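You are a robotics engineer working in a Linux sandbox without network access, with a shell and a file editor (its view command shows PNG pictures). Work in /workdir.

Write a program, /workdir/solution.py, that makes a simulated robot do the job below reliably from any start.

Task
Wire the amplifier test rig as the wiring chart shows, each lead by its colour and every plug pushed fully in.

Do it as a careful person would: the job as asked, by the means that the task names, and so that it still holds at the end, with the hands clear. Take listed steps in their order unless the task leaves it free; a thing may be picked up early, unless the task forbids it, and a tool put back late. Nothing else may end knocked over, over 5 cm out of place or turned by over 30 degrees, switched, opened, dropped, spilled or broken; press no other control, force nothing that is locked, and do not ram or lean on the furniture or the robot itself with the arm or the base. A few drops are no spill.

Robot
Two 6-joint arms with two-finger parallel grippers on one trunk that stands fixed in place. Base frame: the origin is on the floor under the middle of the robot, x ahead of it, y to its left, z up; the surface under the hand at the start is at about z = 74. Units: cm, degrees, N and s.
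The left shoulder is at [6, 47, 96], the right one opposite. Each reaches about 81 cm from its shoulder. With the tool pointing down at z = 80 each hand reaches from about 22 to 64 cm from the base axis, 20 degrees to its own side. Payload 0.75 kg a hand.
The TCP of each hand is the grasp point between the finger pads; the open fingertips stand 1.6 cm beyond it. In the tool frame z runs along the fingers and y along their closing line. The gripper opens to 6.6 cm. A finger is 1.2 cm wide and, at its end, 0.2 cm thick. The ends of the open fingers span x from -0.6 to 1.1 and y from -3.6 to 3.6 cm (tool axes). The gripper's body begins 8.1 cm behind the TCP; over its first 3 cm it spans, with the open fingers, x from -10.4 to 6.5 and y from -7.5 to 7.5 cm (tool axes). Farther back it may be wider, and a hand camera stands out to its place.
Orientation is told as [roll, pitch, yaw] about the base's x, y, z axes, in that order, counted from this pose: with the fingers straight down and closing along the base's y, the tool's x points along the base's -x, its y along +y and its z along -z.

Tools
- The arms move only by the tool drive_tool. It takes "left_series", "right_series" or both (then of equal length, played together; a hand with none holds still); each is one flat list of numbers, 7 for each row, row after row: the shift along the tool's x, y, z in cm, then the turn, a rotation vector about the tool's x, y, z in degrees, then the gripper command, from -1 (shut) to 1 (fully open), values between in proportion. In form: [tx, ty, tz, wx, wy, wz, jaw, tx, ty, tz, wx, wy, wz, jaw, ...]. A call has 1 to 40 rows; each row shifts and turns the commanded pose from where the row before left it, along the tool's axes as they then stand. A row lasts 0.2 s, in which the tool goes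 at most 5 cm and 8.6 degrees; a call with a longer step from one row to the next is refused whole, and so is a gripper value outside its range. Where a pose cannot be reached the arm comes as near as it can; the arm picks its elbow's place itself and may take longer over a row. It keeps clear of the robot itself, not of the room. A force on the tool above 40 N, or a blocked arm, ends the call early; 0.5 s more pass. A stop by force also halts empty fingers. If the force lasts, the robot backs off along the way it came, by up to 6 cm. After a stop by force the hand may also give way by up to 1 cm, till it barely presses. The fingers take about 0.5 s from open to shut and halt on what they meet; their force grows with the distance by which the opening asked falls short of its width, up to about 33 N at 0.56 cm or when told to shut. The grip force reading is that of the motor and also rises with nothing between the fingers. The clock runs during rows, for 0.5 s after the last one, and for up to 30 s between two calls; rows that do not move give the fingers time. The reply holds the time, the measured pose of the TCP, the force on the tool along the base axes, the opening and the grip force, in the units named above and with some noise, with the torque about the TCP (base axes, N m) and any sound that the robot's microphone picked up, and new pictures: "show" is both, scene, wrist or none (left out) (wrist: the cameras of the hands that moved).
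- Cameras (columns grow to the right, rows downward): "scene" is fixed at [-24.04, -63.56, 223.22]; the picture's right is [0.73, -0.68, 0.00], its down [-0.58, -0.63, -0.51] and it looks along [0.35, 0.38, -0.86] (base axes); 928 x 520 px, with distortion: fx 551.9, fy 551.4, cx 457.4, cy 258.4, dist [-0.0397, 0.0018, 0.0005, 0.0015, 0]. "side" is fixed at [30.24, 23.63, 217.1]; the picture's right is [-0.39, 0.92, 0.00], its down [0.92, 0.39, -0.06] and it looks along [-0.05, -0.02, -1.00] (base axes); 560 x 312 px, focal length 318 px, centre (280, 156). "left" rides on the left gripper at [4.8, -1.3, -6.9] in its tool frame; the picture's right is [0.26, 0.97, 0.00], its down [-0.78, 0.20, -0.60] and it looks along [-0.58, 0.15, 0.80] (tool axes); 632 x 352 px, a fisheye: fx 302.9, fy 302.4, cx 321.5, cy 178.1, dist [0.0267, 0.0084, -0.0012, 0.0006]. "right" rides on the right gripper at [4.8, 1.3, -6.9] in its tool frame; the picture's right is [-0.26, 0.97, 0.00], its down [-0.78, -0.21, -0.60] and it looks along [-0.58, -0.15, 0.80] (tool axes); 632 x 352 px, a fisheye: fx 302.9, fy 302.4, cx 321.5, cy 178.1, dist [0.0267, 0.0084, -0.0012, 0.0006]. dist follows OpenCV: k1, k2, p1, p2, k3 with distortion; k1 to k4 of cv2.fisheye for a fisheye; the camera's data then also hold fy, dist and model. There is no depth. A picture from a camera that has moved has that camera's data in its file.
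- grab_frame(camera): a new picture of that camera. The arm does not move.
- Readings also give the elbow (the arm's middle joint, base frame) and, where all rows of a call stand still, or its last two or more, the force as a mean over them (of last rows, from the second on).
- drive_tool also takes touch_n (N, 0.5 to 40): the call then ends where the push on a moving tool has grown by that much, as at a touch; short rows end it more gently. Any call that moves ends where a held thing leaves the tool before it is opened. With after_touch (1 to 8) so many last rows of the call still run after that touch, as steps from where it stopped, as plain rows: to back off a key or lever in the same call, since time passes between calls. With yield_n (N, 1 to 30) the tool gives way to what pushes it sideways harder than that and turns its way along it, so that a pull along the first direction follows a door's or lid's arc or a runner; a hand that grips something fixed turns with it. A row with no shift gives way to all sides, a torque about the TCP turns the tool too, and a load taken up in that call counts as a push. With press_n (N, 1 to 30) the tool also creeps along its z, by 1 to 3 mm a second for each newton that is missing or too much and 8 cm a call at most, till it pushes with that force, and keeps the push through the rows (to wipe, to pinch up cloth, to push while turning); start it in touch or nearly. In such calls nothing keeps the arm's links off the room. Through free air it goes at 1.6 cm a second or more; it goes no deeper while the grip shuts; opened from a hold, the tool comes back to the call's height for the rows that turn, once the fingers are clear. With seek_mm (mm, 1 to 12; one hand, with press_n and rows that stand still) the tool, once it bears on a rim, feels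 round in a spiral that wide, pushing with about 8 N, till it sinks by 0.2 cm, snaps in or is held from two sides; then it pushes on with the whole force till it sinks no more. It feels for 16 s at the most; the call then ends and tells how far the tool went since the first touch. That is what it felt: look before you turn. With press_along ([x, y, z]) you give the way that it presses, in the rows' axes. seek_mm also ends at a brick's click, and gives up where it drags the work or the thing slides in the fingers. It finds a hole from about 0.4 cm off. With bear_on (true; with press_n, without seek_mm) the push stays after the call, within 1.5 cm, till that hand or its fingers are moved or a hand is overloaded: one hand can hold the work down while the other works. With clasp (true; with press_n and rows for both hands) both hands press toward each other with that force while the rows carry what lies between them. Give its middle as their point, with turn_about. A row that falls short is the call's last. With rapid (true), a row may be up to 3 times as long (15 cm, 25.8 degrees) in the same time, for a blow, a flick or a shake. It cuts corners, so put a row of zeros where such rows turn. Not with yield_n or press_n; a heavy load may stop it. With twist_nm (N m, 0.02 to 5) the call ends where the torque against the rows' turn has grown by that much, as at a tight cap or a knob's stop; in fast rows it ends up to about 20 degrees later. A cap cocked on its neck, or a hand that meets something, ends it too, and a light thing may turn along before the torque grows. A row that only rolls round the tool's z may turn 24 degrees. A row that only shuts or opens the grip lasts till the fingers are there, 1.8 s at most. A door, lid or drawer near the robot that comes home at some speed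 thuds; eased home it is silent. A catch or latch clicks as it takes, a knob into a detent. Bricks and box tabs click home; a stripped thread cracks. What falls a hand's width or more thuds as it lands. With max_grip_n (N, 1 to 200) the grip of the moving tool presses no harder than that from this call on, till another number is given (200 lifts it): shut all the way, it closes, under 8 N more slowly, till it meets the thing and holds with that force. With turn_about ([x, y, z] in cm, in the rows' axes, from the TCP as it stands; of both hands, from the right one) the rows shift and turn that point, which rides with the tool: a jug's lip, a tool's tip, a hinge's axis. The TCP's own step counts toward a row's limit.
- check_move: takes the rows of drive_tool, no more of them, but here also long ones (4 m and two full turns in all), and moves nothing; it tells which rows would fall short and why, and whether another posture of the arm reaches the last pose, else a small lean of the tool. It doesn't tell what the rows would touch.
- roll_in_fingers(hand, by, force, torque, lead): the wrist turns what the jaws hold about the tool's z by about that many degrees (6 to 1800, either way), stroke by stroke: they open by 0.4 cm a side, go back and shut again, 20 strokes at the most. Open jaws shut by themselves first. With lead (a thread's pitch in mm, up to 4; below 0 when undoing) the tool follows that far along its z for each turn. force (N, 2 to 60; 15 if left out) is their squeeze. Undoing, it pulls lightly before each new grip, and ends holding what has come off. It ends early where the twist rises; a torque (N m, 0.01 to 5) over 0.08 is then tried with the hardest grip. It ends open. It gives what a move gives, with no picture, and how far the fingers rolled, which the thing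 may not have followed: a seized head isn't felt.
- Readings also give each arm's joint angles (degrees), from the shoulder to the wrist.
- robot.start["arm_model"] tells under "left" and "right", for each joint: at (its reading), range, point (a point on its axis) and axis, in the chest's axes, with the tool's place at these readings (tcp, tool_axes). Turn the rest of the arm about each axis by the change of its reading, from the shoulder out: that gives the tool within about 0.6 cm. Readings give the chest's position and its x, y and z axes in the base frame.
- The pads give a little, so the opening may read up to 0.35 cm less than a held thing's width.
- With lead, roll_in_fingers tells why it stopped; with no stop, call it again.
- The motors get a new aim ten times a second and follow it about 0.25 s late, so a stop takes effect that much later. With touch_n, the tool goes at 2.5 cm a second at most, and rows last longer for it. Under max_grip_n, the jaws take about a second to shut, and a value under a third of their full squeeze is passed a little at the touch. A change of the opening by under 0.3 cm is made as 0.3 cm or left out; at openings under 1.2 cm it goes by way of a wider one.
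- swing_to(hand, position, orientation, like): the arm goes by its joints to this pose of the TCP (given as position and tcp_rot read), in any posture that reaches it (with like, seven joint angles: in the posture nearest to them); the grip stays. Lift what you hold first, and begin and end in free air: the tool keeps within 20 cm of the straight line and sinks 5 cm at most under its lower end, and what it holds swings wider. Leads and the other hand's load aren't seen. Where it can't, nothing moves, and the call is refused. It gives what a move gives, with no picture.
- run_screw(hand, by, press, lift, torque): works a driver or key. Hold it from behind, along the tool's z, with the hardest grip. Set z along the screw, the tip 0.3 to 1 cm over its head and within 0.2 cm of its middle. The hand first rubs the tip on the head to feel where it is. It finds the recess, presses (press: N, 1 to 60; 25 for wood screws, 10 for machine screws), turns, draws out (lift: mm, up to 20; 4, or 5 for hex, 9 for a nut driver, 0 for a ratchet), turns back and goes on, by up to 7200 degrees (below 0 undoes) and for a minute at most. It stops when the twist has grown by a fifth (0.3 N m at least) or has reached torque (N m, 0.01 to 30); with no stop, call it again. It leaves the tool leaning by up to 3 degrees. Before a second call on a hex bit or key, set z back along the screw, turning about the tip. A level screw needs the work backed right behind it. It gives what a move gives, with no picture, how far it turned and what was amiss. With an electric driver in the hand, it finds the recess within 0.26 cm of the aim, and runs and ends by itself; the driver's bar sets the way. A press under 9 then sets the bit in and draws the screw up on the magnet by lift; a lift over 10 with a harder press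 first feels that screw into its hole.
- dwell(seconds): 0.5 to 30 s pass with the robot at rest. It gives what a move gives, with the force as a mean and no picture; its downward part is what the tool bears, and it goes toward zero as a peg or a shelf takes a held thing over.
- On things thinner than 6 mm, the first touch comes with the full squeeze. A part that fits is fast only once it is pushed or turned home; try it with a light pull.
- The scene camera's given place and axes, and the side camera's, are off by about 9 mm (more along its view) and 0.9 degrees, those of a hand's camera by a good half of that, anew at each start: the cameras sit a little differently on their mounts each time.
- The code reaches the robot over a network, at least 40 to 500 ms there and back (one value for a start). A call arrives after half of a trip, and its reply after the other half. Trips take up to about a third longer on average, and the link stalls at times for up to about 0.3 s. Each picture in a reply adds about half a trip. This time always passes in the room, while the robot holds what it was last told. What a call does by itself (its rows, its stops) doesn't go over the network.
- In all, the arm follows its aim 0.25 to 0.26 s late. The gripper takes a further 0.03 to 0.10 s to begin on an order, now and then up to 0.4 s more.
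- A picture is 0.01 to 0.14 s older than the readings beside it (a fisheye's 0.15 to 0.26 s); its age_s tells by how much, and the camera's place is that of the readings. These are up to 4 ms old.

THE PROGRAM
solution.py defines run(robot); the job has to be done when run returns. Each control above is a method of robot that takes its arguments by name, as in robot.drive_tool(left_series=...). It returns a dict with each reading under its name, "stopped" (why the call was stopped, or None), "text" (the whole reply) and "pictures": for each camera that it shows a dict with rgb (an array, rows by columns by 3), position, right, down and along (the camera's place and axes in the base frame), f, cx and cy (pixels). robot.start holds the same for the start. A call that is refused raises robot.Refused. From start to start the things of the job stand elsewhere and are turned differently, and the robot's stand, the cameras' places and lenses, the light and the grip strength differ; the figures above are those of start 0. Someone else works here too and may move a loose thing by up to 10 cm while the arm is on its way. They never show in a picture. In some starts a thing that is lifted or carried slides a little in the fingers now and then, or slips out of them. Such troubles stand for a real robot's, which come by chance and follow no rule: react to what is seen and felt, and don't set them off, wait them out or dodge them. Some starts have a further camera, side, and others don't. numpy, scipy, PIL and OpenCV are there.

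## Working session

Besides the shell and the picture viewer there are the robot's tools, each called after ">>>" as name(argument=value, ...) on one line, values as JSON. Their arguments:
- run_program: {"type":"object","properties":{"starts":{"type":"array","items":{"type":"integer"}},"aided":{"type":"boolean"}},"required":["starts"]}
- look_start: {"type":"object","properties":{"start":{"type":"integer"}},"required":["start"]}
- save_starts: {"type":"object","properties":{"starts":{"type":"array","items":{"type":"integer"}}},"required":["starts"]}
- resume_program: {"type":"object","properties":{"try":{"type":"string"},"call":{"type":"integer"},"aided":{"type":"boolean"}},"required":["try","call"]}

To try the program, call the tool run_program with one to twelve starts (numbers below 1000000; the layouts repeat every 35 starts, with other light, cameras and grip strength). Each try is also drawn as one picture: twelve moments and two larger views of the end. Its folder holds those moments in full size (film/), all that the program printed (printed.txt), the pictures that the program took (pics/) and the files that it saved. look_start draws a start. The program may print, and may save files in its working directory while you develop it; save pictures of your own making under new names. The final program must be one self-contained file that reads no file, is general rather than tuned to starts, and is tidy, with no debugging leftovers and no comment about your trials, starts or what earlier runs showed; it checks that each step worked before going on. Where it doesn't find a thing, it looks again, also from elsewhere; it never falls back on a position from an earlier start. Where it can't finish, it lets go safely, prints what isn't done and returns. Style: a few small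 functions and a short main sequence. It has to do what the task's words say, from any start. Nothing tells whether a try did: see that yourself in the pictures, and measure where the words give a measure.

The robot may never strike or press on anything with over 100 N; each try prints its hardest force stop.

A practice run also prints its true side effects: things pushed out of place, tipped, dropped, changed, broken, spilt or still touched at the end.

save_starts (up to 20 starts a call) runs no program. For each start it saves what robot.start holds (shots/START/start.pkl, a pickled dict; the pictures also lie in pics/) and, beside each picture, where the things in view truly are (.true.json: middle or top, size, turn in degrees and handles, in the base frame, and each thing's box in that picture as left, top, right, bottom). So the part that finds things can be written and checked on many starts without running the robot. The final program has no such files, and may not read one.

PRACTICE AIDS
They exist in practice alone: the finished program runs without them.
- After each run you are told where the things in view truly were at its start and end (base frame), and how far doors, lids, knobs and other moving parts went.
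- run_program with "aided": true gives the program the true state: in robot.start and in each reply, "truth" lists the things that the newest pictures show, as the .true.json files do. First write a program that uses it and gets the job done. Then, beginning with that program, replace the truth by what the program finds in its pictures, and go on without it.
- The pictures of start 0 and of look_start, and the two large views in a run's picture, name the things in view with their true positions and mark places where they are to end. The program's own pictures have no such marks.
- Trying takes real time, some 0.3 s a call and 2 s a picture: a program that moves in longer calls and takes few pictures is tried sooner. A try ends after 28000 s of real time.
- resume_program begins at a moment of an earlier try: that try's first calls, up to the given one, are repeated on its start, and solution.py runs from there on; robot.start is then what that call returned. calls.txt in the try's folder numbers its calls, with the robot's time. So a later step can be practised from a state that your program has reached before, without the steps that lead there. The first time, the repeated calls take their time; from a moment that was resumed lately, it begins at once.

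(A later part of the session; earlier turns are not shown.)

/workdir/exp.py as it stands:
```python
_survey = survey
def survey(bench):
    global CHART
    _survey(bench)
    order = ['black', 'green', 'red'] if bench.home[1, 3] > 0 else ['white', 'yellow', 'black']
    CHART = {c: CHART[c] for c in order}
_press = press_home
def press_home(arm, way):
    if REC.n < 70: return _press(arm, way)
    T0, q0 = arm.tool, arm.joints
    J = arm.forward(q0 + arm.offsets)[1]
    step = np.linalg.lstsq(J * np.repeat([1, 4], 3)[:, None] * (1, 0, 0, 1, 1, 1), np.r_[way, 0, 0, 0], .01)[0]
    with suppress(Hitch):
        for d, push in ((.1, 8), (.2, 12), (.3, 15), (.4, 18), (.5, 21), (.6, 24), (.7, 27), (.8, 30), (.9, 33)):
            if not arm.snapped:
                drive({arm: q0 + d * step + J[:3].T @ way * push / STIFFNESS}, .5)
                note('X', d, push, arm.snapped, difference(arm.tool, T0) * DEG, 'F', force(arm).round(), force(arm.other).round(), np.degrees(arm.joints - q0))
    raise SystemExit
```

```bash
cd /workdir && cat src/60* src/90* && cat dev.py build.py sm.py
```

```text
# ---------------------------------------------------------------- taking a plug

# Grips as (distance behind the body, pitch, roll). The rough ones only serve to move a plug to a better place.
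ROUGH_GRIPS = [(back, pitch, roll) for back in (0, 5, 9) for roll in (0, 20, -20, 35, -35) for pitch in (-15, 0, 15)]
# The hand's outline with nearly shut fingers: depth along the tool, half width, and reach along -x and +x.
HAND_OUTLINE = np.array([(-11, 8, 11, 7), (-7.6, 8, 11, 7), (-7, 6.2, 6.4, 7), (-3.4, 5.5, 2.6, 7),
                         (-2.5, 3.5, 2.1, 2.1), (1.6, 1.8, .6, 1.2)])


def loose(bench, view, plugs):
    """Those of the plugs that lie beside the rig and are not a plugged one seen against the table."""
    eye, kept = view.camera[:3, 3], []
    for plug in plugs:
        middle = placed(plug.pose, (1.35, 0, 0))
        x, y, _ = placed(inv(bench.rig), middle)
        above = placed(inv(bench.rig), middle + (eye - middle) * (SOCKET_Z - RADIUS) / (eye[2] - middle[2]))
        if not (x > -1 and abs(y) < 38) and all(np.hypot(above[0] + 2, above[1] - SOCKETS[socket]) > 2
                                                 for socket, colour in bench.plugged.items() if colour == plug.colour):
            kept.append(plug)
    return kept


def search(bench, arm, colour, near):
    """Loose plugs of this colour, seen from one place after another, beginning with `near`."""
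    spots = [np.array((x, bench.home[1, 3] + y * arm.sign)) for x, y in product((26, 37), (14, 31, 48, 64))]
    for spot in [near] + sorted(spots, key=lambda spot: norm(spot - near)):
        with suppress(Hitch):
            rise(arm)
            arm.jaws = 6.6
            arm.go(hand((*spot, 96), pitch=15), look=True)
            view = arm.view()
            plugs = loose(bench, view, find_plugs(view, [colour], spot + (5, 0), 22))
            yield from sorted(plugs, key=lambda plug: -plug.score - .15 * min(plug.pose[0, 3], 28))[:2]


def gripping(pitch, roll=0):
    """The tool's pose in a plug's frame, with the pads on its body and their ends on the table."""
    tip, tilt = placed(hand((0, 0, 0), pitch=pitch), (.78, 0, 1.6)), np.radians(abs(roll))
    beyond = (RADIUS - (RADIUS + .2) * np.sin(tilt)) / np.cos(tilt)
    return pose(roll=roll) @ hand((.8 - tip[0], 0, -tip[2] - beyond), pitch=pitch)


def over(arm, plug, back, pitch, roll):
    """The tool's pose for gripping a lying plug, turned a little where the wrist's range ends."""
    turn = wrapped(heading(plug) - arm.bearing(plug))
    return plug @ pose((1.3 - back, 0, 0), yaw=np.clip(turn, -163, 163) - turn) @ pose((-1.3, 0, 0)) @ gripping(pitch, roll)


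def choose_grip(bench, arm, plug, grips):
    """The first grip in which the hand reaches the plug and keeps clear of the rig and its plugs."""
    plugged = [(x, SOCKETS[socket], SOCKET_Z) for socket in bench.plugged for x in (-2, -3, -4)]
    wall = placed(bench.home, grid(np.arange(-40, 10, 2), [-82], np.arange(0, 14, 2)).reshape(-1, 3))
    obstacles = np.r_[placed(bench.rig, [*RIG_EDGES[:, 0], *plugged]), wall]

    def is_clear(grip):
        x, y, z = placed(inv(over(arm, plug, *grip)), obstacles).T
        side, ahead, behind = (np.interp(z, HAND_OUTLINE[:, 0], size, right=0) for size in HAND_OUTLINE.T[1:])
        return not np.any((abs(y) < side) & (-ahead < x) & (x < behind))

    return first_lean(arm, lambda *grip: over(arm, plug, *grip), filter(is_clear, grips))


def look_closely(bench, arm, plug, grips):
    """Follow the plug with the hand right above it until it lies still there; gives its pose and a grip."""
    rise(arm, height=10)
    where, arm.jaws = plug.pose, 4.2
    grip = choose_grip(bench, arm, where, grips)
    arm.go(shifted(over(arm, where, *grip) @ pose((0, 0, -5)), z=6))
    for _ in range(4):
        arm.go(over(arm, where, *grip) @ pose((0, 0, -5)), look=True)
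        view = arm.view()
        found = loose(bench, view, find_plugs(view, [plug.colour], placed(where, (1.35, 0, 0)), 6))
        if not found:
            break
        last, where = where, min((p.pose for p in found), key=lambda T: norm(difference(T, where)))
        note('close', plug.colour, grip, where[:3, 3], heading(where), 'moved', difference(where, last) * DEG, truth(where))
        if norm(difference(where, last) * (1, 1, 1, 0, 0, 5)) < 1.5:
            return where, grip
        grip = choose_grip(bench, arm, where, grips)
    raise Hitch(f'the {plug.colour} plug is not where it was seen')


def take(arm, plug, back, pitch, roll):
    """Grip the plug, or its cable at `back` behind it, and lift it; sets the tool's pose in the plug's frame."""
    goal, arm.jaws = over(arm, plug, back, pitch, roll), 2.4
    for up in (2.2, 1.3, .7):
        arm.go(shifted(goal, z=up), speed=2 if up > 2 else .5)
    arm.jaws = 1.7
    arm.go(goal, push=(0, 0, -3), speed=.5)
    arm.set_jaws(0)
    tool = arm.tool
    table = min(placed(tool, [(.78, .72, 1.6), (.78, -.72, 1.6)])[:, 2].min(), TABLE + .1)
    middle = tool[:3, 3] + tool[:3, 2] * (table + RADIUS - tool[2, 3]) / tool[2, 2]
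    held = pose(middle, yaw=facing(tool))
    held = held @ pose((placed(inv(held), plug[:3, 3])[0] - back, 0, 0), roll=roll)
    note('take', arm.opening, 'table', table, 'held-plug', difference(held, plug) * DEG, truth(held))
    if not (arm.holds() or back and arm.opening > .1):
        arm.set_jaws(2.4)
        raise Hitch('the plug was missed')
    arm.grip = inv(held) @ tool
    arm.go(shifted(tool, z=3), speed=1.5)
    note('lifted', arm.opening, truth(arm.tool @ inv(arm.grip)))


def let_go(arm):
    """Ease off, open a little and draw the fingers back along themselves."""
    with suppress(Hitch):
        arm.bear((0, 0, 0))
    tool, arm.grip = arm.tool, None
    arm.set_jaws(1.9)
    arm.go(tool @ pose((0, 0, -3.5)), speed=1.5)


def resting_place(bench, arm, colour):
    """Where a plug of this lead lies well in reach, outside its first socket."""
    return bench.rig @ pose((-7.5, SOCKETS[CHART[colour][0]] + 20 * arm.sign, RADIUS), yaw=-90 * arm.sign)


def put_down(bench, arm, colour):
    """Lay the held plug on the table, to be taken anew."""
    with suppress(Hitch):
        x, y, _ = placed(inv(bench.rig), arm.tool[:3, 3])
        if x > -5 and abs(y) < 38:
            arm.go(shifted(arm.tool, x=-3), speed=1)
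        rise(arm, height=11)
        for up in (9, 1.5, .2):
            arm.go(shifted(resting_place(bench, arm, colour), z=up) @ arm.grip, speed=3)
    let_go(arm)


# ---------------------------------------------------------------- plugging it in

# Places of a plug's rear shoulder: pin on the socket's rim, caught in its mouth, and fully in.
RIM, HALF_IN, HOME = -4.6, -3.45, -2.75


def holding_at(arm, rig, socket, x, y=0, z=0):
    """The tool's pose with the held plug before the socket; the hand rolls toward a far-off shoulder."""
    def rolled(roll, *shift):
        return rig @ pose(np.add(shift, (0, SOCKETS[socket], SOCKET_Z)), roll=-roll * arm.sign) @ arm.grip

    rolls = (roll for elbow in (70, 60, 35) for roll in range(0, 50, 10) if arm.reaches(rolled(roll, HOME, 0, 0), elbow))
    return rolled(next(rolls, 40), x, y, z)


def carry(bench, arm, socket):
    """Bring the held plug along the front of the rig to where its socket is in view."""
    y, turn = placed(inv(bench.rig), arm.tool[:3, 3])[1], arm.coordinates(arm.joints)[5]
    goals = [shifted(arm.tool, z=6), bench.rig @ hand((-5, y - 4 * arm.sign, 11.5), yaw=turn / 2),
             bench.rig @ hand((-5, SOCKETS[socket] + 4 * arm.sign, 11.5), pitch=-5),
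             holding_at(arm, bench.rig, socket, -8, z=5)]
    for goal in goals:
        arm.go(goal, speed=3, look=goal is goals[-1])
        if not arm.holds():
            raise Hitch('the plug slipped out')


def depth(bench, arm):
    """Where the held plug's shoulder is in the rig's frame, by the newest picture."""
    return (inv(sight_rig(bench, arm)) @ arm.tool @ inv(arm.grip))[0, 3]


def line_up(arm, goal, way):
    """Glide down to the goal along the way, in short steps that make up for the joints' friction."""
    for _ in range(3):
        for back, up in ((2.4, 1.6), (1.4, .8), (.6, .3), (0, 0)):
            arm.go(shifted(goal, *(0, 0, up) - back * way), speed=2 if back > 2 else .4)
        note('lined', difference(arm.tool, goal) * DEG)
        if norm(np.cross(arm.tool[:3, 3] - goal[:3, 3], way)) < .2:
            return


def set_in(bench, arm, socket):
    """Slide the held plug's pin into the socket's mouth; on the rim, try a little aside."""
    for y, z in ((0, 0), (0, .35), (0, -.35), (.35, 0), (-.35, 0)):
        with suppress(Hitch):
            rig = sight_rig(bench, arm)
            line_up(arm, holding_at(arm, rig, socket, RIM - .3, y, z), rig[:3, 0])
            note('before', placed(inv(rig), (arm.tool @ inv(arm.grip))[:3, 3]) - (0, SOCKETS[socket], SOCKET_Z), truth(arm.tool @ inv(arm.grip)))
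            arm.go(holding_at(arm, rig, socket, RIM + .5, y, z), push=rig[:3, 0], speed=.4)
            arm.go(holding_at(arm, rig, socket, HALF_IN, y, z), push=4 * rig[:3, 0], speed=.4)
        arm.other.bear(BRACING)
        arm.bear(17 * bench.rig[:3, 0], look=True)
        if not arm.holds():
            break
        note('depth', socket, y, z, depth(bench, arm), arm.snapped, np.degrees(arm.joints[2]), bench.rig[:2, 3], heading(bench.rig))
        if arm.snapped or depth(bench, arm) > HALF_IN - .45:
            return
    raise Hitch('the plug does not go in')


def press_home(bench, arm):
    """Press ever harder until the plug snaps in, or the grip or the rig gives way."""
    start, way = arm.tool[:3, 3], bench.rig[:3, 0]
    with suppress(Hitch):
        for push in (23, 28, 32, 35, 37):
            if not arm.snapped and (arm.tool[:3, 3] - start) @ way < 1.2:
                arm.bear(push * way)
                note('press', push, arm.snapped, (arm.tool[:3, 3] - start) @ way, 'F', force(arm).round(), force(arm.other).round())


def grip_behind(bench, arm, socket):
    """Move the grip to the tail of a half-set plug, so that the fingers bear on its shoulder."""
    arm.other.bear(BRACING)
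    arm.bear((0, 0, 0), look=True)
    rig = sight_rig(bench, arm)
    arm.set_jaws(1.9)
    for x in (-1.9, -1.4):
        arm.go(holding_at(arm, rig, socket, HALF_IN + x), speed=.5)
    arm.set_jaws(0)
    note('behind', arm.opening, placed(inv(rig), (arm.tool @ inv(arm.grip))[:3, 3]) - (0, SOCKETS[socket], SOCKET_Z))
    if arm.opening < .15:
        raise Hitch('the plug fell out')


def plug_in(bench, arm, socket):
    """Take the held plug to its socket, press it home and let go; tells whether it snapped in."""
    carry(bench, arm, socket)
    arm.snapped = False
    set_in(bench, arm, socket)
    press_home(bench, arm)
    for _ in range(3):
        if not arm.snapped:
            grip_behind(bench, arm, socket)
            press_home(bench, arm)
    let_go(arm)
    return arm.snapped


def inspect(bench, arm, socket):
    arm.jaws = 6.6
    arm.go(finger_at(bench.rig, (-2, SOCKETS[socket] + 3 * arm.sign, 12), -5, -15 * arm.sign), look=True)
    sight_rig(bench, arm)
    note('after', socket, bench.rig[:3, 3], heading(bench.rig), truth(bench.rig @ pose((HOME, SOCKETS[socket], SOCKET_Z))))


def fetch(bench, arm, colour, socket, near):
    """Find and take a plug of this colour; tells whether it is held fit to be plugged in."""
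    pitches = (-15, -10) if abs(SOCKETS[socket]) > 23 else (-15, -8, -2)
    grips = [(0, pitch, roll) for roll in (0, 10, -10, 20, -20) for pitch in pitches]
    for plug in search(bench, arm, colour, near):
        note('=====', colour, socket, plug.pose[:3, 3], heading(plug.pose), truth(plug.pose))
        with suppress(Hitch):
            where, grip = look_closely(bench, arm, plug, grips + ROUGH_GRIPS)
            take(arm, where, *grip)
            return grip in grips
    raise Hitch(f'no loose {colour} plug was found')


def connect(bench, arm, colour, socket):
    """Put one plug of this lead into the socket, trying anew after each hitch."""
    first = socket == CHART[colour][0]
    near = bench.home[:2, 3] * (0, 1) + (30, 58 * arm.sign) if first else resting_place(bench, arm, colour)[:2, 3]
    for _ in range(5):
        try:
            slide_rig(bench, np.clip(bench.home[0, 3] - 12, 38, 42))
            rise(arm)
            arm.go(hand((*near, 96), pitch=15))
            brace(bench, arm.other, socket)
            if fetch(bench, arm, colour, socket, near):
                seated = plug_in(bench, arm, socket)
                bench.plugged[socket] = colour
                with suppress(Hitch):
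                    inspect(bench, arm, socket)
                return seated
        except Hitch:
            pass
        with suppress(Hitch):
            if arm.grip is not None:
                near = resting_place(bench, arm, colour)[:2, 3]
                put_down(bench, arm, colour) if arm.opening > .1 else let_go(arm)
            locate_rig(bench, arm)
    return False


def run(robot):
    bench = Bench(robot)
    try:
        survey(bench)
        for colour, sockets in CHART.items():
            for socket in sockets:
                if not connect(bench, bench.arms[SOCKETS[sockets[0]] < 0], colour, socket):
                    print(f'Not done: the {colour} lead is not fully in {socket}')
        slide_rig(bench, ends_of(bench.home))
    except Hitch as hitch:
        print('Not done:', hitch)
    park(*bench.arms)


# ======================= development harness
import pickle, os, traceback, time as _time
DEG = np.array([1, 1, 1, 57.3, 57.3, 57.3])
np.set_printoptions(precision=2, suppress=True, linewidth=250)
HITCHES = [0]
def _hitch(self, text):
    Exception.__init__(self, text); HITCHES[0] += REC.n >= len(REC.old)
    note('HITCH', text, '@', '>'.join(f.name for f in traceback.extract_stack()[-6:-1] if f.name not in ('run', '<module>')))
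Hitch.__init__ = _hitch
class Rec:
    def __init__(s, robot, replay=None, upto=0, out='.'):
        s.r = robot; s.n = 0; s.old = []; s.f = open(out + '/log.pkl', 'wb'); s.notes = open(out + '/notes.txt', 'w'); s.times = open(out + '/times.txt', 'w'); s.Refused = getattr(robot, 'Refused', ValueError)
        if replay:
            with open(replay + '/log.pkl', 'rb') as f:
                try:
                    while len(s.old) <= upto: s.old.append(pickle.load(f))
                except EOFError: pass
        s.start = s.last = s.old[0][2] if s.old else robot.start; s.truth = []; s.dump('start', {}, s.start)
    def dump(s, name, kw, res): pickle.dump((name, kw, res), s.f); s.f.flush()
    def __getattr__(s, name):
        def call(**kw):
            s.n += 1
            if s.n < len(s.old):
                res = s.old[s.n][2]; s.old[s.n - 1] = None
                o = s.old[s.n][1]
                if any(k not in o or np.shape(o[k]) != np.shape(kw[k]) or (np.ndim(kw[k]) and np.abs(np.subtract(o[k], kw[k])).max() > .05) for k in kw): note('REPLAY DIFFERS')
            elif s.r is None or s.last.get('time', 0) > LIMIT[0] or HITCHES[0] > LIMIT[1]: raise SystemExit
            else:
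                t0 = _time.time(); res = getattr(s.r, name)(**kw)
                print(s.n, round(_time.time() - t0, 1), round(res.get('time', 0) - s.last.get('time', 0), 1), len(res.get('pictures', {})), file=s.times, flush=True)
            s.dump(name, kw, res); s.last = res if 'left_position' in res else s.last
            if res.get('pictures'): s.truth = res.get('truth', [])
            if res.get('stopped'): note('STOPPED', res['stopped'][:150])
            ex = [l for l in res.get('text', '').split('\n') if l and not l.startswith(('left_', 'right_', 'chest', 'time', 'stopped', 'left joints', 'right joints', 'every row', 'stops so far', 'left hand would', 'right hand would'))]
            if ex: note('TEXT', ' | '.join(ex)[:200])
            return res
        return call
def note(*a):
    f = lambda v: f'{v:.2f}' if isinstance(v, (float, np.floating)) else str(v)
    print(REC.n, f"t{REC.last.get('time', 0):.0f}", *map(f, a), file=REC.notes, flush=True)
def truth(T):
    c = placed(T, (1.75, 0, 0)); ts = [t for t in REC.last.get('truth', []) if 'plug' in t['name']]
    if not ts: return ''
    t = min(ts, key=lambda t: norm(t['centre'] - c))
    return f"TRUE d{placed(inv(T), t['centre']) - (1.75, 0, 0)} yaw{wrapped(t['yaw'] + 90 - heading(T)):.0f} tilt{t['tilt']}"
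def things(what=''):
    r = REC.grab_frame(camera='scene'); T = r.get('truth', [])
    return 'THINGS ' + ' '.join(f"{t['name'].split()[0][0]}{tuple(np.round(t['centre']).astype(int).tolist())}".replace(' ', '') for t in T if what in t['name'])
def layout():
    P = [pickle.load(open(f'/workdir/shots/{n}/start.pkl', 'rb'))['left_position'] for n in range(35)] if os.path.exists('/workdir/shots') else None
    return int(np.argmin(norm(np.subtract(P, REC.start['left_position']), axis=1)))
def force(arm): return np.array(REC.last.get(arm.side + '_mean force', REC.last[arm.side + '_ft_force']))
_run = run
def run(robot, out='.'):
    global REC
    REC = Rec(robot, *REPLAY, out=out); t0 = _time.time()
    try: _run(REC)
    except SystemExit: pass
    except Exception: print(traceback.format_exc()[-900:])
    print('calls', REC.n, 'sim', REC.last.get('time'), 'real', round(_time.time() - t0))
"""build.py [final | FOLDER CALL]"""
import sys,glob,re,os
src=''.join(open(f).read() for f in sorted(glob.glob('/workdir/src/*.py')))
if sys.argv[1:]==['final']:
    src=''.join(l for l in src.splitlines(True) if not l.lstrip().startswith('note('))
else:
    rp=('/workdir/runs/'+sys.argv[1],int(sys.argv[2])) if len(sys.argv)>2 else (None,0)
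    if os.environ.get('EXP'): src+='\n\n'+open('/workdir/exp.py').read()
    src+=open('/workdir/dev.py').read()+f'REPLAY = {rp}\nLIMIT = {os.environ.get("LIMIT","(9999, 40)")}\n'
open('/workdir/solution.py','w').write(src); compile(src,'solution.py','exec'); print(len(src.splitlines()),'lines')
import sys,re,glob
run=sys.argv[1]; pat=sys.argv[3] if len(sys.argv)>3 else 'HITCH|=====|corner|slide|depth|press|take|after|brace|STOPPED'
for n in (eval(sys.argv[2]) if len(sys.argv)>2 and sys.argv[2] else sorted(int(d.split('start')[1]) for d in glob.glob(f'runs/{run}_start*'))):
    print('## start',n)
    for l in open(f'runs/{run}_start{n}/notes.txt'):
        if re.search(pat,l): print(re.sub(r'\s+',' ',l.replace('the force on the tool passed its limit at','F').replace('TRUE','T'))[:int(sys.argv[4]) if len(sys.argv)>4 else 130])
```

```bash
cd /workdir && LIMIT="(1100,14)" python build.py
```

```text
1129 lines
```

>>> run_program(starts=[33,7,0,13], aided=true)

```text
start 33: the program ran to its end; ended at 1104 s after 594 calls; force stops 5, the hardest at 40 N; side effects: rig is still touched; picture: runs/036_start33/film.png
truly, at the start (base frame, cm): patch lead middle [34.2, 90.7, 74.2]; banana plug middle [32.7, 79.4, 74.6], turned -178.0 degrees; banana plug middle [36.5, 79.5, 74.6], turned -178.0 degrees; patch lead middle [40.3, 76.8, 74.2]; banana plug middle [34.2, 67.2, 74.6], turned 157.0 degrees; banana plug middle [37.7, 65.7, 74.6], turned 157.0 degrees; patch lead middle [51.5, 87.6, 74.2]; banana plug middle [46.1, 77.5, 74.6], turned 161.0 degrees; banana plug middle [49.7, 76.3, 74.6], turned 161.0 degrees; patch lead middle [30.2, -57.1, 74.2]; jack plug middle [28.4, -46.0, 74.6], turned 0.0 degrees; jack plug middle [32.2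, -46.0, 74.6], turned 0.0 degrees; patch lead middle [40.9, -61.7, 74.4]; banana plug middle [34.1, -52.8, 74.6], turned 24.0 degrees; banana plug middle [37.4, -50.8, 74.6], turned 22.0 degrees; patch lead middle [43.3, -61.5, 74.4]
truly, at the end (base frame, cm): patch lead middle [26.4, 36.9, 76.0]; banana plug middle [36.3, 41.8, 78.3], turned -88.0 degrees; banana plug middle [36.4, 32.5, 78.3], turned -88.0 degrees; patch lead middle [26.5, 24.4, 76.0]; banana plug middle [36.6, 28.5, 78.3], turned -88.0 degrees; banana plug middle [36.8, 21.1, 78.3], turned -88.0 degrees; patch lead middle [29.4, 31.7, 77.9]; banana plug middle [36.1, 46.2, 78.3], turned -88.0 degrees; banana plug middle [36.9, 17.5, 78.3], turned -89.0 degrees; patch lead middle [28.9, 5.7, 76.0]; jack plug middle [37.6, -2.6, 78.3], turned -89.0 degrees; jack plug middle [37.0, 13.3, 78.3], turned -87.0 degrees; patch lead middle [31.6, -2.3, 77.1]; banana plug middle [37.9, -12.9, 78.3], turned -89.0 degrees; patch lead middle [30.9, -8.7, 76.4]; banana plug middle [32.2, -17.5, 74.7], turned 178.0 degrees
Not done: the red lead is not fully in 10A
calls 595 sim 1103.8 real 7151

start 7: the program ran to its end; ended at 632 s after 371 calls; force stops 6, the hardest at 47 N; side effects: none; picture: runs/036_start7/film.png
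truly, at the start (base frame, cm): patch lead middle [27.5, 55.3, 74.2]; banana plug middle [24.8, 44.2, 74.6], turned 180.0 degrees; banana plug middle [28.6, 44.2, 74.6], turned 180.0 degrees; patch lead middle [17.3, 69.9, 74.1]; banana plug middle [20.4, 59.0, 74.6], turned -154.0 degrees; banana plug middle [23.9, 60.6, 74.6], turned -154.0 degrees; patch lead middle [46.0, 62.7, 74.2]; banana plug middle [38.1, 54.5, 74.6], turned 145.0 degrees; banana plug middle [41.2, 52.3, 74.6], turned 145.0 degrees; patch lead middle [22.6, -79.5, 74.2]; jack plug middle [21.4, -68.3, 74.6], turned -4.0 degrees; jack plug middle [25.2, -68.5, 74.6], turned -4.0 degrees; patch lead middle [30.8, -78.3, 74.2]; banana plug middle [29.4, -67.0, 74.6], turned -3.0 degrees; banana plug middle [33.2, -67.1, 74.6], turned -3.0 degrees; patch lead middle [38.5, -81.3, 74.2]
truly, at the end (base frame, cm): patch lead middle [27.4, 12.8, 76.2]; banana plug middle [36.7, 7.4, 78.3], turned -91.0 degrees; banana plug middle [36.8, 16.7, 78.3], turned -91.0 degrees; patch lead middle [2.0, 22.0, 5.8]; banana plug middle [12.0, 12.8, 5.2], turned 30.0 degrees; banana plug middle [-10.8, 17.3, 5.2], turned -88.0 degrees; patch lead middle [20.8, 44.5, 74.3]; banana plug middle [29.1, 38.5, 74.6], turned -147.0 degrees; banana plug middle [32.2, 42.8, 74.6], turned -101.0 degrees; patch lead middle [22.6, -79.5, 74.2]; jack plug middle [21.4, -68.3, 74.6], turned -4.0 degrees; jack plug middle [25.2, -68.5, 74.6], turned -4.0 degrees; patch lead middle [30.8, -78.3, 74.2]; banana plug middle [29.4, -67.0, 74.6], turned -3.0 degrees; banana plug middle [33.2, -67.1, 74.6], turned -3.0 degrees; patch lead middle [38.5, -81.3, 74.2]
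Not done: the yellow lead is not fully in COM
Not done: the yellow lead is not fully in DC +
calls 372 sim 631.7 real 4644

start 0: the program ran to its end; ended at 609 s after 342 calls; force stops 3, the hardest at 40 N; side effects: rig was pushed out of place; picture: runs/036_start0/film.png
truly, at the start (base frame, cm): patch lead middle [36.1, 70.9, 74.2]; banana plug middle [36.5, 59.5, 74.6], turned -168.0 degrees; banana plug middle [40.2, 60.3, 74.6], turned -168.0 degrees; patch lead middle [23.2, 85.1, 74.2]; banana plug middle [26.0, 74.1, 74.6], turned -156.0 degrees; banana plug middle [29.4, 75.7, 74.6], turned -156.0 degrees; patch lead middle [32.1, 69.8, 74.4]; banana plug middle [29.0, 58.7, 74.6], turned 178.0 degrees; banana plug middle [32.8, 58.6, 74.6], turned 178.0 degrees; patch lead middle [34.0, -70.1, 74.2]; jack plug middle [35.7, -60.9, 74.6], turned 8.0 degrees; jack plug middle [39.5, -60.4, 74.6], turned 8.0 degrees; patch lead middle [25.6, -58.8, 74.2]; banana plug middle [24.3, -47.5, 74.6], turned -3.0 degrees; banana plug middle [28.1, -47.7, 74.6], turned -3.0 degrees; patch lead middle [43.2, -60.8, 74.2]
truly, at the end (base frame, cm): patch lead middle [26.5, 40.4, 77.8]; banana plug middle [36.0, 36.0, 79.5], turned 87.0 degrees; banana plug middle [36.6, 45.2, 79.5], turned -93.0 degrees; patch lead middle [25.9, 27.3, 77.1]; banana plug middle [35.8, 32.0, 79.5], turned -93.0 degrees; banana plug middle [35.2, 24.6, 79.5], turned -94.0 degrees; patch lead middle [26.8, 52.5, 76.5]; banana plug middle [36.8, 47.3, 74.6], turned 53.0 degrees; banana plug middle [36.6, 49.7, 79.5], turned 86.0 degrees; patch lead middle [34.0, -70.1, 74.2]; jack plug middle [35.7, -60.9, 74.6], turned 8.0 degrees; jack plug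 middle [39.5, -60.4, 74.6], turned 8.0 degrees; patch lead middle [25.6, -58.8, 74.2]; banana plug middle [24.3, -47.5, 74.6], turned -3.0 degrees; banana plug middle [28.1, -47.7, 74.6], turned -3.0 degrees; patch lead middle [43.2, -60.8, 74.2]
calls 343 sim 608.4 real 3854

start 13: the program ran to its end; ended at 584 s after 301 calls; force stops 15, the hardest at 40 N; side effects: rig is still touched; picture: runs/036_start13/film.png
truly, at the start (base frame, cm): patch lead middle [40.4, 61.4, 74.2]; banana plug middle [36.1, 50.9, 74.6], turned 167.0 degrees; banana plug middle [39.8, 50.1, 74.6], turned 167.0 degrees; patch lead middle [22.6, 66.8, 74.2]; banana plug middle [25.0, 55.7, 74.6], turned -158.0 degrees; banana plug middle [28.6, 57.1, 74.6], turned -158.0 degrees; patch lead middle [46.4, 70.1, 74.2]; banana plug middle [44.7, 58.8, 74.6], turned -179.0 degrees; banana plug middle [48.5, 58.9, 74.6], turned -179.0 degrees; patch lead middle [30.3, -74.1, 74.2]; jack plug middle [27.9, -63.9, 74.6], turned 18.0 degrees; jack plug middle [31.5, -62.7, 74.6], turned 18.0 degrees; patch lead middle [33.0, -80.1, 74.4]; banana plug middle [33.1, -69.5, 74.6], turned -9.0 degrees; banana plug middle [36.9, -70.2, 74.6], turned -9.0 degrees; patch lead middle [36.3, -74.5, 74.2]
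truly, at the end (base frame, cm): patch lead middle [27.5, 17.5, 77.0]; banana plug middle [37.5, 13.2, 78.3], turned 88.0 degrees; banana plug middle [37.6, 22.5, 78.3], turned -91.0 degrees; patch lead middle [23.5, 3.3, 69.2]; banana plug middle [37.3, 1.8, 78.3], turned -91.0 degrees; patch lead middle [28.9, 55.6, 74.4]; banana plug middle [38.1, 48.7, 74.6], turned -120.0 degrees; banana plug middle [29.9, 45.4, 74.7], turned 180.0 degrees; patch lead middle [30.3, -74.1, 74.2]; jack plug middle [27.9, -63.9, 74.6], turned 18.0 degrees; jack plug middle [31.5, -62.7, 74.6], turned 18.0 degrees; patch lead middle [33.0, -80.1, 74.4]; banana plug middle [33.1, -69.5, 74.6], turned -9.0 degrees; banana plug middle [36.9, -70.2, 74.6], turned -9.0 degrees; patch lead middle [36.3, -74.5, 74.2]; banana plug middle [37.3, -63.2, 74.6], turned -15.0 degrees
Not done: the yellow lead is not fully in COM
calls 302 sim 583.5 real 2575
```

```bash
cd /workdir && python sm.py 036 "[33]" "HITCH|=====|slide|depth|press|STOPPED|behind|after" 150
```

```text
## start 33
9 t31 slide miss [12.33 11.67] 11.94 
18 t51 slide miss [0.36 0.24] 12.12 
25 t66 STOPPED stopped in row 2 (right hand): F 40 N (the readings are from after the stop); the commanded pose is now the me 
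25 t66 HITCH the arm was stopped @ fetch>search>go>move>drive 
27 t68 ===== yellow COM [35.54 67.69 74.55] 68.46 T d[-2.7 1.07 0.05] yaw179 tilt90 
48 t112 depth COM 0 0 -3.51 False 123.16 [39.91 12.07] -0.20 
49 t114 press 23 False 0.07 F [-25. 5. -4.] [17. 6. 22.] 
50 t116 press 28 False 0.33 F [-24. 4. -4.] [16. 6. 22.] 
51 t117 press 32 True 0.90 F [-21. 4. -10.] [ 5. -2. 20.] 
55 t124 after COM [40.23 12.16 74. ] -0.72 T d[-0.61 0.25 0.06] yaw1 tilt89 
55 t124 slide miss [1.02 0.14] 12.16 
58 t129 ===== yellow DC + [31.64 41.55 74.55] 44.14 T d[-0.26 0.58 0.05] yaw1 tilt90 
78 t161 depth DC + 0 0 -3.40 False 111.69 [40.14 12.2 ] -0.98 
79 t163 press 23 False 0.12 F [-22. 5. -5.] [17. 9. 19.] 
80 t164 press 28 False 0.23 F [-27. 5. -7.] [18. 8. 18.] 
81 t165 press 32 False 0.28 F [-28. 4. -2.] [18. 10. 19.] 
82 t166 press 35 False 0.36 F [-36. 8. -6.] [18. 8. 19.] 
83 t168 press 37 False 0.41 F [-34. 5. -6.] [19. 9. 19.] 
89 t179 behind 1.00 [-4.96 0.07 0. ] 
90 t180 press 23 False 0.03 F [-22. 4. 0.] [16. 7. 19.] 
91 t182 press 28 False 0.18 F [-23. 2. -4.] [15. 6. 20.] 
92 t183 press 32 False 0.31 F [-30. 5. -2.] [16. 8. 20.] 
93 t184 press 35 False 0.50 F [-29. 3. -1.] [16. 7. 20.] 
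94 t185 press 37 True 0.88 F [-27. 2. -8.] [17. 7. 20.] 
98 t193 after DC + [40.27 12.14 74. ] -0.92 T d[-0.48 0.19 0.16] yaw1 tilt89 
98 t193 slide miss [1.19 0.06] 12.14 
102 t200 ===== red supply + [33.81 80.95 74.55] -88.72 T d[-0.23 -1.15 0.05] yaw1 tilt90 
122 t235 depth supply + 0 0 -3.80 False 136.12 [40.38 12.11] -1.29 
123 t236 press 23 False 0.08 F [-23. 3. -0.] [23. 13. 20.] 
124 t238 press 28 True 0.80 F [-16. 3. -6.] [21. 9. 20.] 
128 t244 after supply + [40.45 12.03 74. ] -0.97 T d[-0.62 0.23 0.16] yaw1 tilt90 
128 t244 slide miss [1.4 0.21] 12.03 
131 t249 ===== red 10A [32.03 56.19 74.55] 48.98 T d[-0.44 0.79 0.05] yaw0 tilt90 
151 t282 depth 10A 0 0 -3.45 False 122.35 [40.39 12.1 ] -1.20 
152 t283 press 23 False 0.11 F [-23. 3. -2.] [17. 7. 18.] 
153 t285 press 28 False 0.23 F [-27. 4. -3.] [17. 8. 18.] 
154 t286 press 32 False 0.98 F [-24. 5. -14.] [18. 6. 18.] 
155 t288 press 35 False 1.78 F [-24. 6. -16.] [19. 7. 19.] 
161 t299 behind 1.04 [-4.64 -0.1 0.19] 
162 t301 press 23 False 0.12 F [-19. 2. 1.] [18. 8. 20.] 
163 t302 press 28 False 0.43 F [-24. 7. -5.] [18. 8. 20.] 
164 t303 press 32 False 0.94 F [-24. 5. -14.] [21. 7. 20.] 
165 t304 press 35 False 1.61 F [-23. 5. -15.] [19. 7. 20.] 
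171 t315 behind 0.59 [-4.94 0.01 -0.09] 
172 t317 press 23 False 0.07 F [-21. 3. -6.] [22. 9. 19.] 
173 t318 press 28 False 0.11 F [-26. 5. -6.] [20. 9. 21.] 
174 t320 press 32 False 0.64 F [-20. 3. -17.] [17. 8. 23.] 
175 t321 press 35 False 1.31 F [-23. 4. -16.] [20. 9. 20.] 
181 t332 behind 0.59 [-4.9 0.05 -0.04] 
182 t334 press 23 False 0.14 F [-13. 1. -4.] [13. 3. 20.] 
183 t335 press 28 False 0.24 F [-22. 5. -5.] [14. 2. 19.] 
184 t336 press 32 False 0.76 F [-20. 5. -16.] [17. 5. 18.] 
185 t338 press 35 False 1.37 F [-24. 5. -16.] [18. 6. 18.] 
189 t346 after 10A [44.04 12.39 74. ] -8.27 T d[-0.78 0.26 0.06] yaw0 tilt89 
189 t346 slide miss [ 9.43 -0.64] 12.39 
200 t367 slide miss [ 0.28 -1.72] 12.88 
207 t384 ===== black supply - [47.71 78.88 74.55] -108.53 T d[ 0.07 -1.08 0.05] yaw-0 tilt90 
227 t420 depth supply - 0 0 -3.40 False 139.57 [39.01 12.81] -1.77 
228 t422 press 23 True 0.30 F [-18. 3. -5.] [13. -1. 30.] 
232 t428 after supply - [39. 12.77 74. ] -1.53 T d[-0.65 0.18 0.06] yaw1 tilt90 
232 t428 slide miss [ 0.29 -1.58] 12.77 
235 t433 ===== black DC - [37.32 61.91 74.55] 30.07 T d[-0.7 0.66 0.05] yaw-0 tilt90 
255 t466 depth DC - 0 0 -3.45 False 103.74 [38.83 12.87] -1.80 
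256 t467 press 23 False 0.15 F [-19. -0. -4.] [17. 3. 27.] 
257 t469 press 28 False 0.29 F [-24. 0. -5.] [16. 3. 27.] 
258 t470 press 32 True 0.48 F [-31. 4. -5.] [16. 3. 26.] 
262 t477 after DC - [38.81 12.84 74. ] -1.78 T d[-0.41 0.14 0.06] yaw-0 tilt89 
262 t477 slide miss [ 0.26 -1.92] 12.84 
270 t495 ===== green OUT [ 28.16 -47.82 74.55] 89.29 T d[ 0.07 -0.21 0.05] yaw1 tilt90 
291 t531 depth OUT 0 0 -3.46 False 84.07 [38.02 12.59] -1.45 
292 t533 press 23 False 0.14 F [-16. 4. -4.] [20. -6. 23.] 
293 t534 press 28 False 0.29 F [-18. 6. -4.] [19. -8. 23.] 
294 t536 press 32 True 0.61 F [-20. 8. -5.] [20. -8. 22.] 
298 t543 after OUT [37.98 12.64 74. ] -1.47 T d[-0.35 0.24 0.06] yaw1 tilt90 
298 t543 slide miss [-0.77 -2.56] 12.64 
305 t556 STOPPED stopped in row 6 (right hand): F 40 N (the readings are from after the stop); the commanded pose is now the me 
305 t556 HITCH the arm was stopped @ connect>slide_rig>shove>move>drive 
309 t561 slide miss [-1.44 -1.79] 13.18 
316 t574 ===== green IN [ 27.59 -20.93 74.55] -52.48 T d[-0.13 0.02 0.05] yaw0 tilt90 
328 t593 STOPPED stopped in row 10 (left hand): F 40 N (the readings are from after the stop); the commanded pose is now the me 
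328 t593 HITCH the arm was stopped @ plug_in>carry>go>move>drive 
339 t618 slide miss [-1.32 -1.82] 13.16 
345 t628 STOPPED stopped in row 10 (left hand): F 40 N (the readings are from after the stop); the commanded pose is now the me 
345 t628 HITCH the arm was stopped @ connect>brace>bear>drive 
349 t634 slide miss [-1.13 -1.8 ] 13.14 
356 t646 ===== green IN [ 28.82 -22.33 74.55] 12.52 T d[-0.11 0.07 0.05] yaw-1 tilt90 
377 t680 depth IN 0 0 -3.39 False 72.96 [38.15 13.28] -0.36 
378 t683 press 23 False 0.11 F [-22. -2. -3.] [15. -3. 25.] 
379 t684 press 28 False 0.13 F [-24. -1. -3.] [15. -3. 25.] 
380 t686 press 32 False 0.26 F [-21. 5. -4.] [15. -4. 25.] 
381 t687 press 35 False 0.29 F [-31. -7. -5.] [15. -3. 26.] 
382 t688 press 37 False 0.32 F [-33. -9. -3.] [15. -3. 26.] 
388 t702 behind 0.63 [-4.85 0.05 0.04] 
392 t709 after IN [38.09 13.15 74. ] -0.25 T d[-0.58 0.19 0.06] yaw-1 tilt90 
392 t709 slide miss [-1.41 -1.71] 13.15 
401 t729 ===== blue speaker + [ 34.6 -54.66 74.55] 113.78 T d[ 0.15 -0.3 0.05] yaw0 tilt90 
421 t765 depth speaker + 0 0 -3.34 False 106.70 [37.57 13.12] 0.40 
422 t767 press 23 False 0.19 F [-20. -1. -1.] [ 23. -13. 23.] 
423 t768 press 28 True 0.51 F [-24. -5. -6.] [ 22. -13. 24.] 
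427 t776 after speaker + [37.51 13.12 74. ] 0.40 T d[-0.3 0.16 0.06] yaw2 tilt90 
427 t776 slide miss [-2.39 -1.89] 13.12 
437 t794 slide miss [0.23 0.47] 14.03 
444 t808 ===== blue SPK + [ 39.92 -41.18 74.55] -41.00 T d[0.04 0.34 0.05] yaw1 tilt90 
464 t843 depth SPK + 0 0 -3.32 False 71.39 [39.89 13.99] 0.32 
465 t845 press 23 False 0.14 F [-17. 4. -3.] [17. -3. 21.] 
466 t847 press 28 False 0.18 F [-26. -4. -4.] [16. -3. 23.] 
467 t848 press 32 False 0.23 F [-21. 7. -4.] [16. -3. 22.] 
468 t850 press 35 False 0.25 F [-35. -12. -6.] [16. -2. 24.] 
469 t851 press 37 False 0.26 F [-28. 4. -4.] [17. -4. 22.] 
475 t864 behind 0.59 [-4.82 0.01 0.22] 
479 t872 after SPK + [39.81 14.01 74. ] 0.48 T d[-0.46 0.22 0.06] yaw1 tilt90 
479 t872 slide miss [-0.12 0.46] 14.01 
491 t896 ===== white speaker - [ 30.39 -15.94 74.55] -95.97 T d[-5.22 7.79 3.75] yaw97 tilt90 
512 t931 depth speaker - 0 0 -3.43 False 107.01 [39.21 13.95] 1.33 
513 t933 press 23 False 0.12 F [-25. -8. -5.] [20. -7. 23.] 
514 t934 press 28 False 0.20 F [-26. -2. -4.] [20. -6. 23.] 
515 t935 press 32 False 0.25 F [-31. -6. -4.] [20. -6. 24.] 
516 t936 press 35 False 0.27 F [-33. -6. -4.] [20. -7. 24.] 
517 t938 press 37 False 0.32 F [-38. -8. -7.] [20. -8. 24.] 
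523 t949 behind 0.63 [-5.06 -0.11 -0.04] 
524 t950 press 23 False 0.02 F [-19. 2. 0.] [16. -5. 23.] 
525 t952 press 28 False 0.03 F [-24. -0. -0.] [15. -4. 23.] 
526 t953 press 32 False 0.05 F [-30. -3. 1.] [16. -4. 23.] 
527 t954 press 35 False 0.10 F [-32. -2. 0.] [16. -5. 23.] 
528 t955 press 37 False 0.12 F [-38. -7. -0.] [17. -4. 23.] 
534 t966 behind 1.04 [-4.73 -0.01 -0.03] 
535 t968 press 23 False 0.04 F [-19. 1. -2.] [14. -3. 24.] 
536 t969 press 28 False 0.18 F [-22. -4. -1.] [14. -3. 25.] 
537 t971 press 32 False 0.35 F [-24. -2. -6.] [14. -3. 25.] 
538 t972 press 35 True 0.57 F [-30. -3. -6.] [15. -3. 24.] 
542 t980 after speaker - [39.07 13.96 74. ] 1.45 T d[-0.25 4.34 0.06] yaw-0 tilt90 
542 t980 slide miss [-1.46 0.3 ] 13.96 
550 t996 ===== white SPK - [ 32.17 -15.7 74.55] -84.82 T d[-4.02 5.96 3.75] yaw86 tilt90 
551 t1000 STOPPED stopped in row 16 (left hand): F 40 N (the readings are from after the stop); the commanded pose is now the me 
551 t1000 HITCH the arm was stopped @ fetch>look_closely>go>move>drive 
553 t1005 ===== white SPK - [ 32.06 -15.81 74.55] -82.26 T d[-3.85 6.18 3.75] yaw83 tilt90 
556 t1010 HITCH the white plug is not where it was seen @ connect>fetch>look_closely 
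563 t1029 ===== white SPK - [ 32.15 -15.96 74.55] -82.34 T d[-4.02 6.1 3.75] yaw83 tilt90 
565 t1034 HITCH the white plug is not where it was seen @ connect>fetch>look_closely 
567 t1040 HITCH no loose white plug was found @ connect>fetch 
570 t1044 slide miss [-1.94 -0.31] 14.36 
577 t1058 ===== white SPK - [ 32.18 -15.68 74.55] -84.16 T d[-3.93 5.97 3.75] yaw85 tilt90 
579 t1064 HITCH the white plug is not where it was seen @ connect>fetch>look_closely 
581 t1070 ===== white SPK - [ 32.11 -15.55 74.55] -81.62 T d[-3.53 6.12 3.75] yaw83 tilt90 
583 t1075 HITCH the white plug is not where it was seen @ connect>fetch>look_closely 
590 t1093 ===== white SPK - [ 32.17 -15.91 74.55] -82.77 T d[-4.02 6.06 3.75] yaw84 tilt90 
592 t1098 HITCH the white plug is not where it was seen @ connect>fetch>look_closely 
594 t1104 HITCH no loose white plug was found @ connect>fetch 
```

View /workdir/runs/036_start33/film.png

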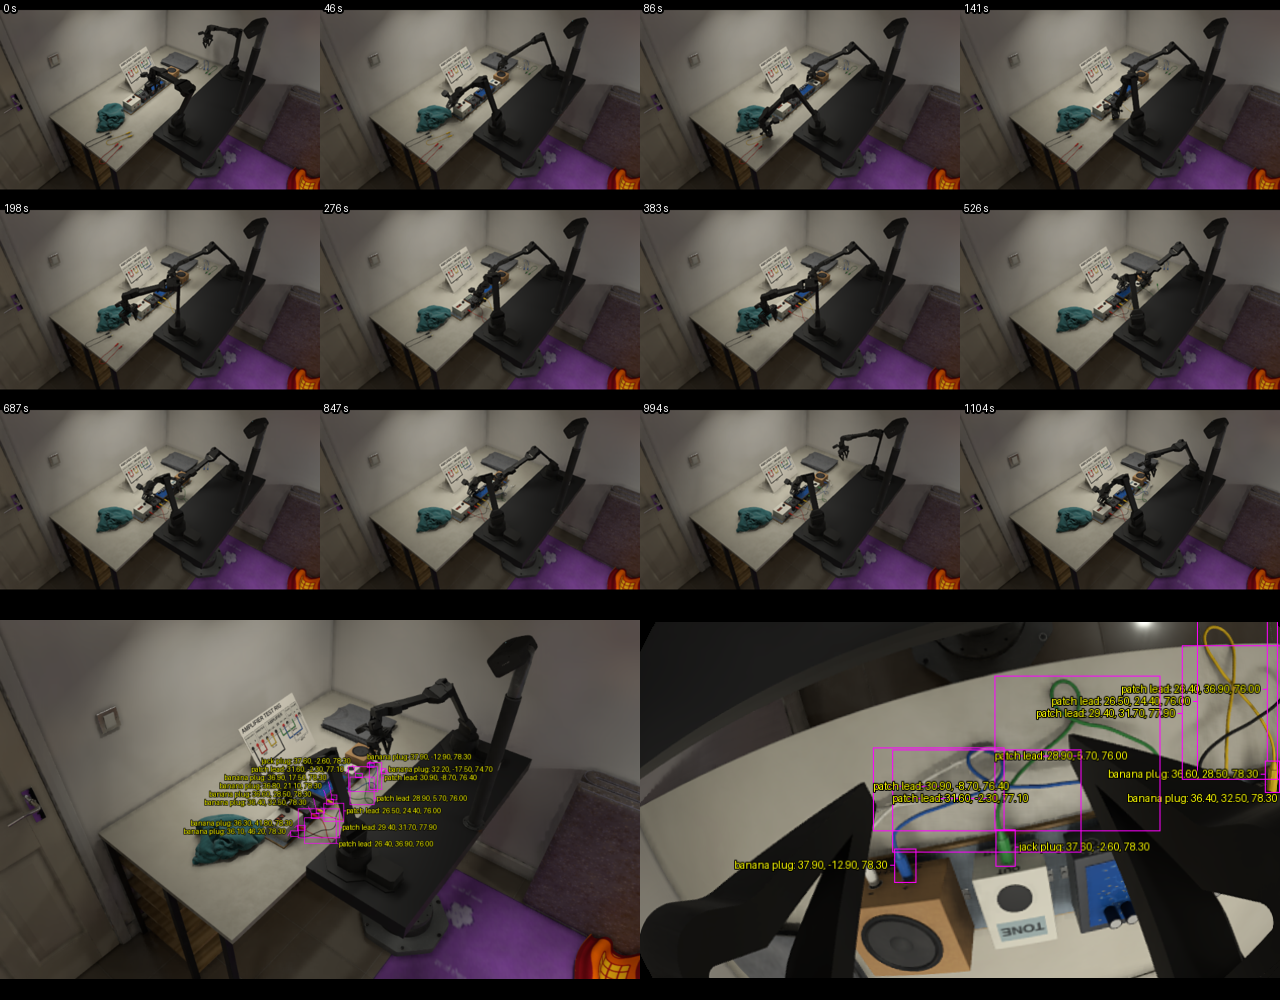

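```bash
cd /workdir && python - <<'E'
import numpy as np
for n in (33,7,0,13):
    t=np.loadtxt(f'runs/036_start{n}/times.txt')
    print(n,len(t),'real',t[:,1].sum(),'sim',t[:,2].sum(),'pics',t[:,3].sum())
    for a in range(0,len(t),50):
        s=t[a:a+50]; print('  ',a,round(s[:,1].sum()),round(s[:,2].sum()),int(s[:,3].sum()),round(s[:,1].sum()/s[:,2].sum(),1))
    A=np.c_[np.ones(len(t)),t[:,2],t[:,3]]; print(np.linalg.lstsq(A,t[:,1],rcond=None)[0])
E
```

```text
33 594 real 7112.8 sim -2512.2999999999997 pics 114.0
   0 313 116 21 2.7
   50 234 82 7 2.9
   100 225 82 8 2.7
   150 1056 88 6 12.1
   200 635 91 8 7.0
   250 743 -405 7 -1.8
   300 617 -487 5 -1.3
   350 670 -554 6 -1.2
   400 742 90 8 8.2
   450 745 -803 9 -0.9
   500 673 84 6 8.0
   550 459 -897 23 -0.5
[12.36256763  0.01447466 -1.70351311]
7 371 real 4613.7 sim -3778.7 pics 83.0
   0 284 -220 18 -1.3
   50 247 -48 6 -5.2
   100 426 93 18 4.6
   150 867 94 17 9.3
   200 748 -317 11 -2.4
   250 787 -3502 5 -0.2
   300 902 88 7 10.3
   350 354 34 1 10.3
[13.09060643  0.0273528  -1.68140917]
0 342 real 3821.7 sim -861.4000000000002 pics 60.0
   0 322 42 19 7.7
   50 251 -102 7 -2.5
   100 215 -649 7 -0.3
   150 291 85 9 3.4
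   200 777 84 5 9.3
   250 794 -397 7 -2.0
   300 1172 76 6 15.5
[11.6311457   0.03601353 -2.08549619]
13 301 real 2550.4 sim 416.20000000000005 pics 50.0
   0 328 116 18 2.8
   50 227 -75 9 -3.0
   100 284 96 6 3.0
   150 490 90 7 5.4
   200 725 96 6 7.6
   250 477 91 4 5.2
   300 20 2 0 11.6
[ 8.59314346  0.07800167 -1.37200948]
```

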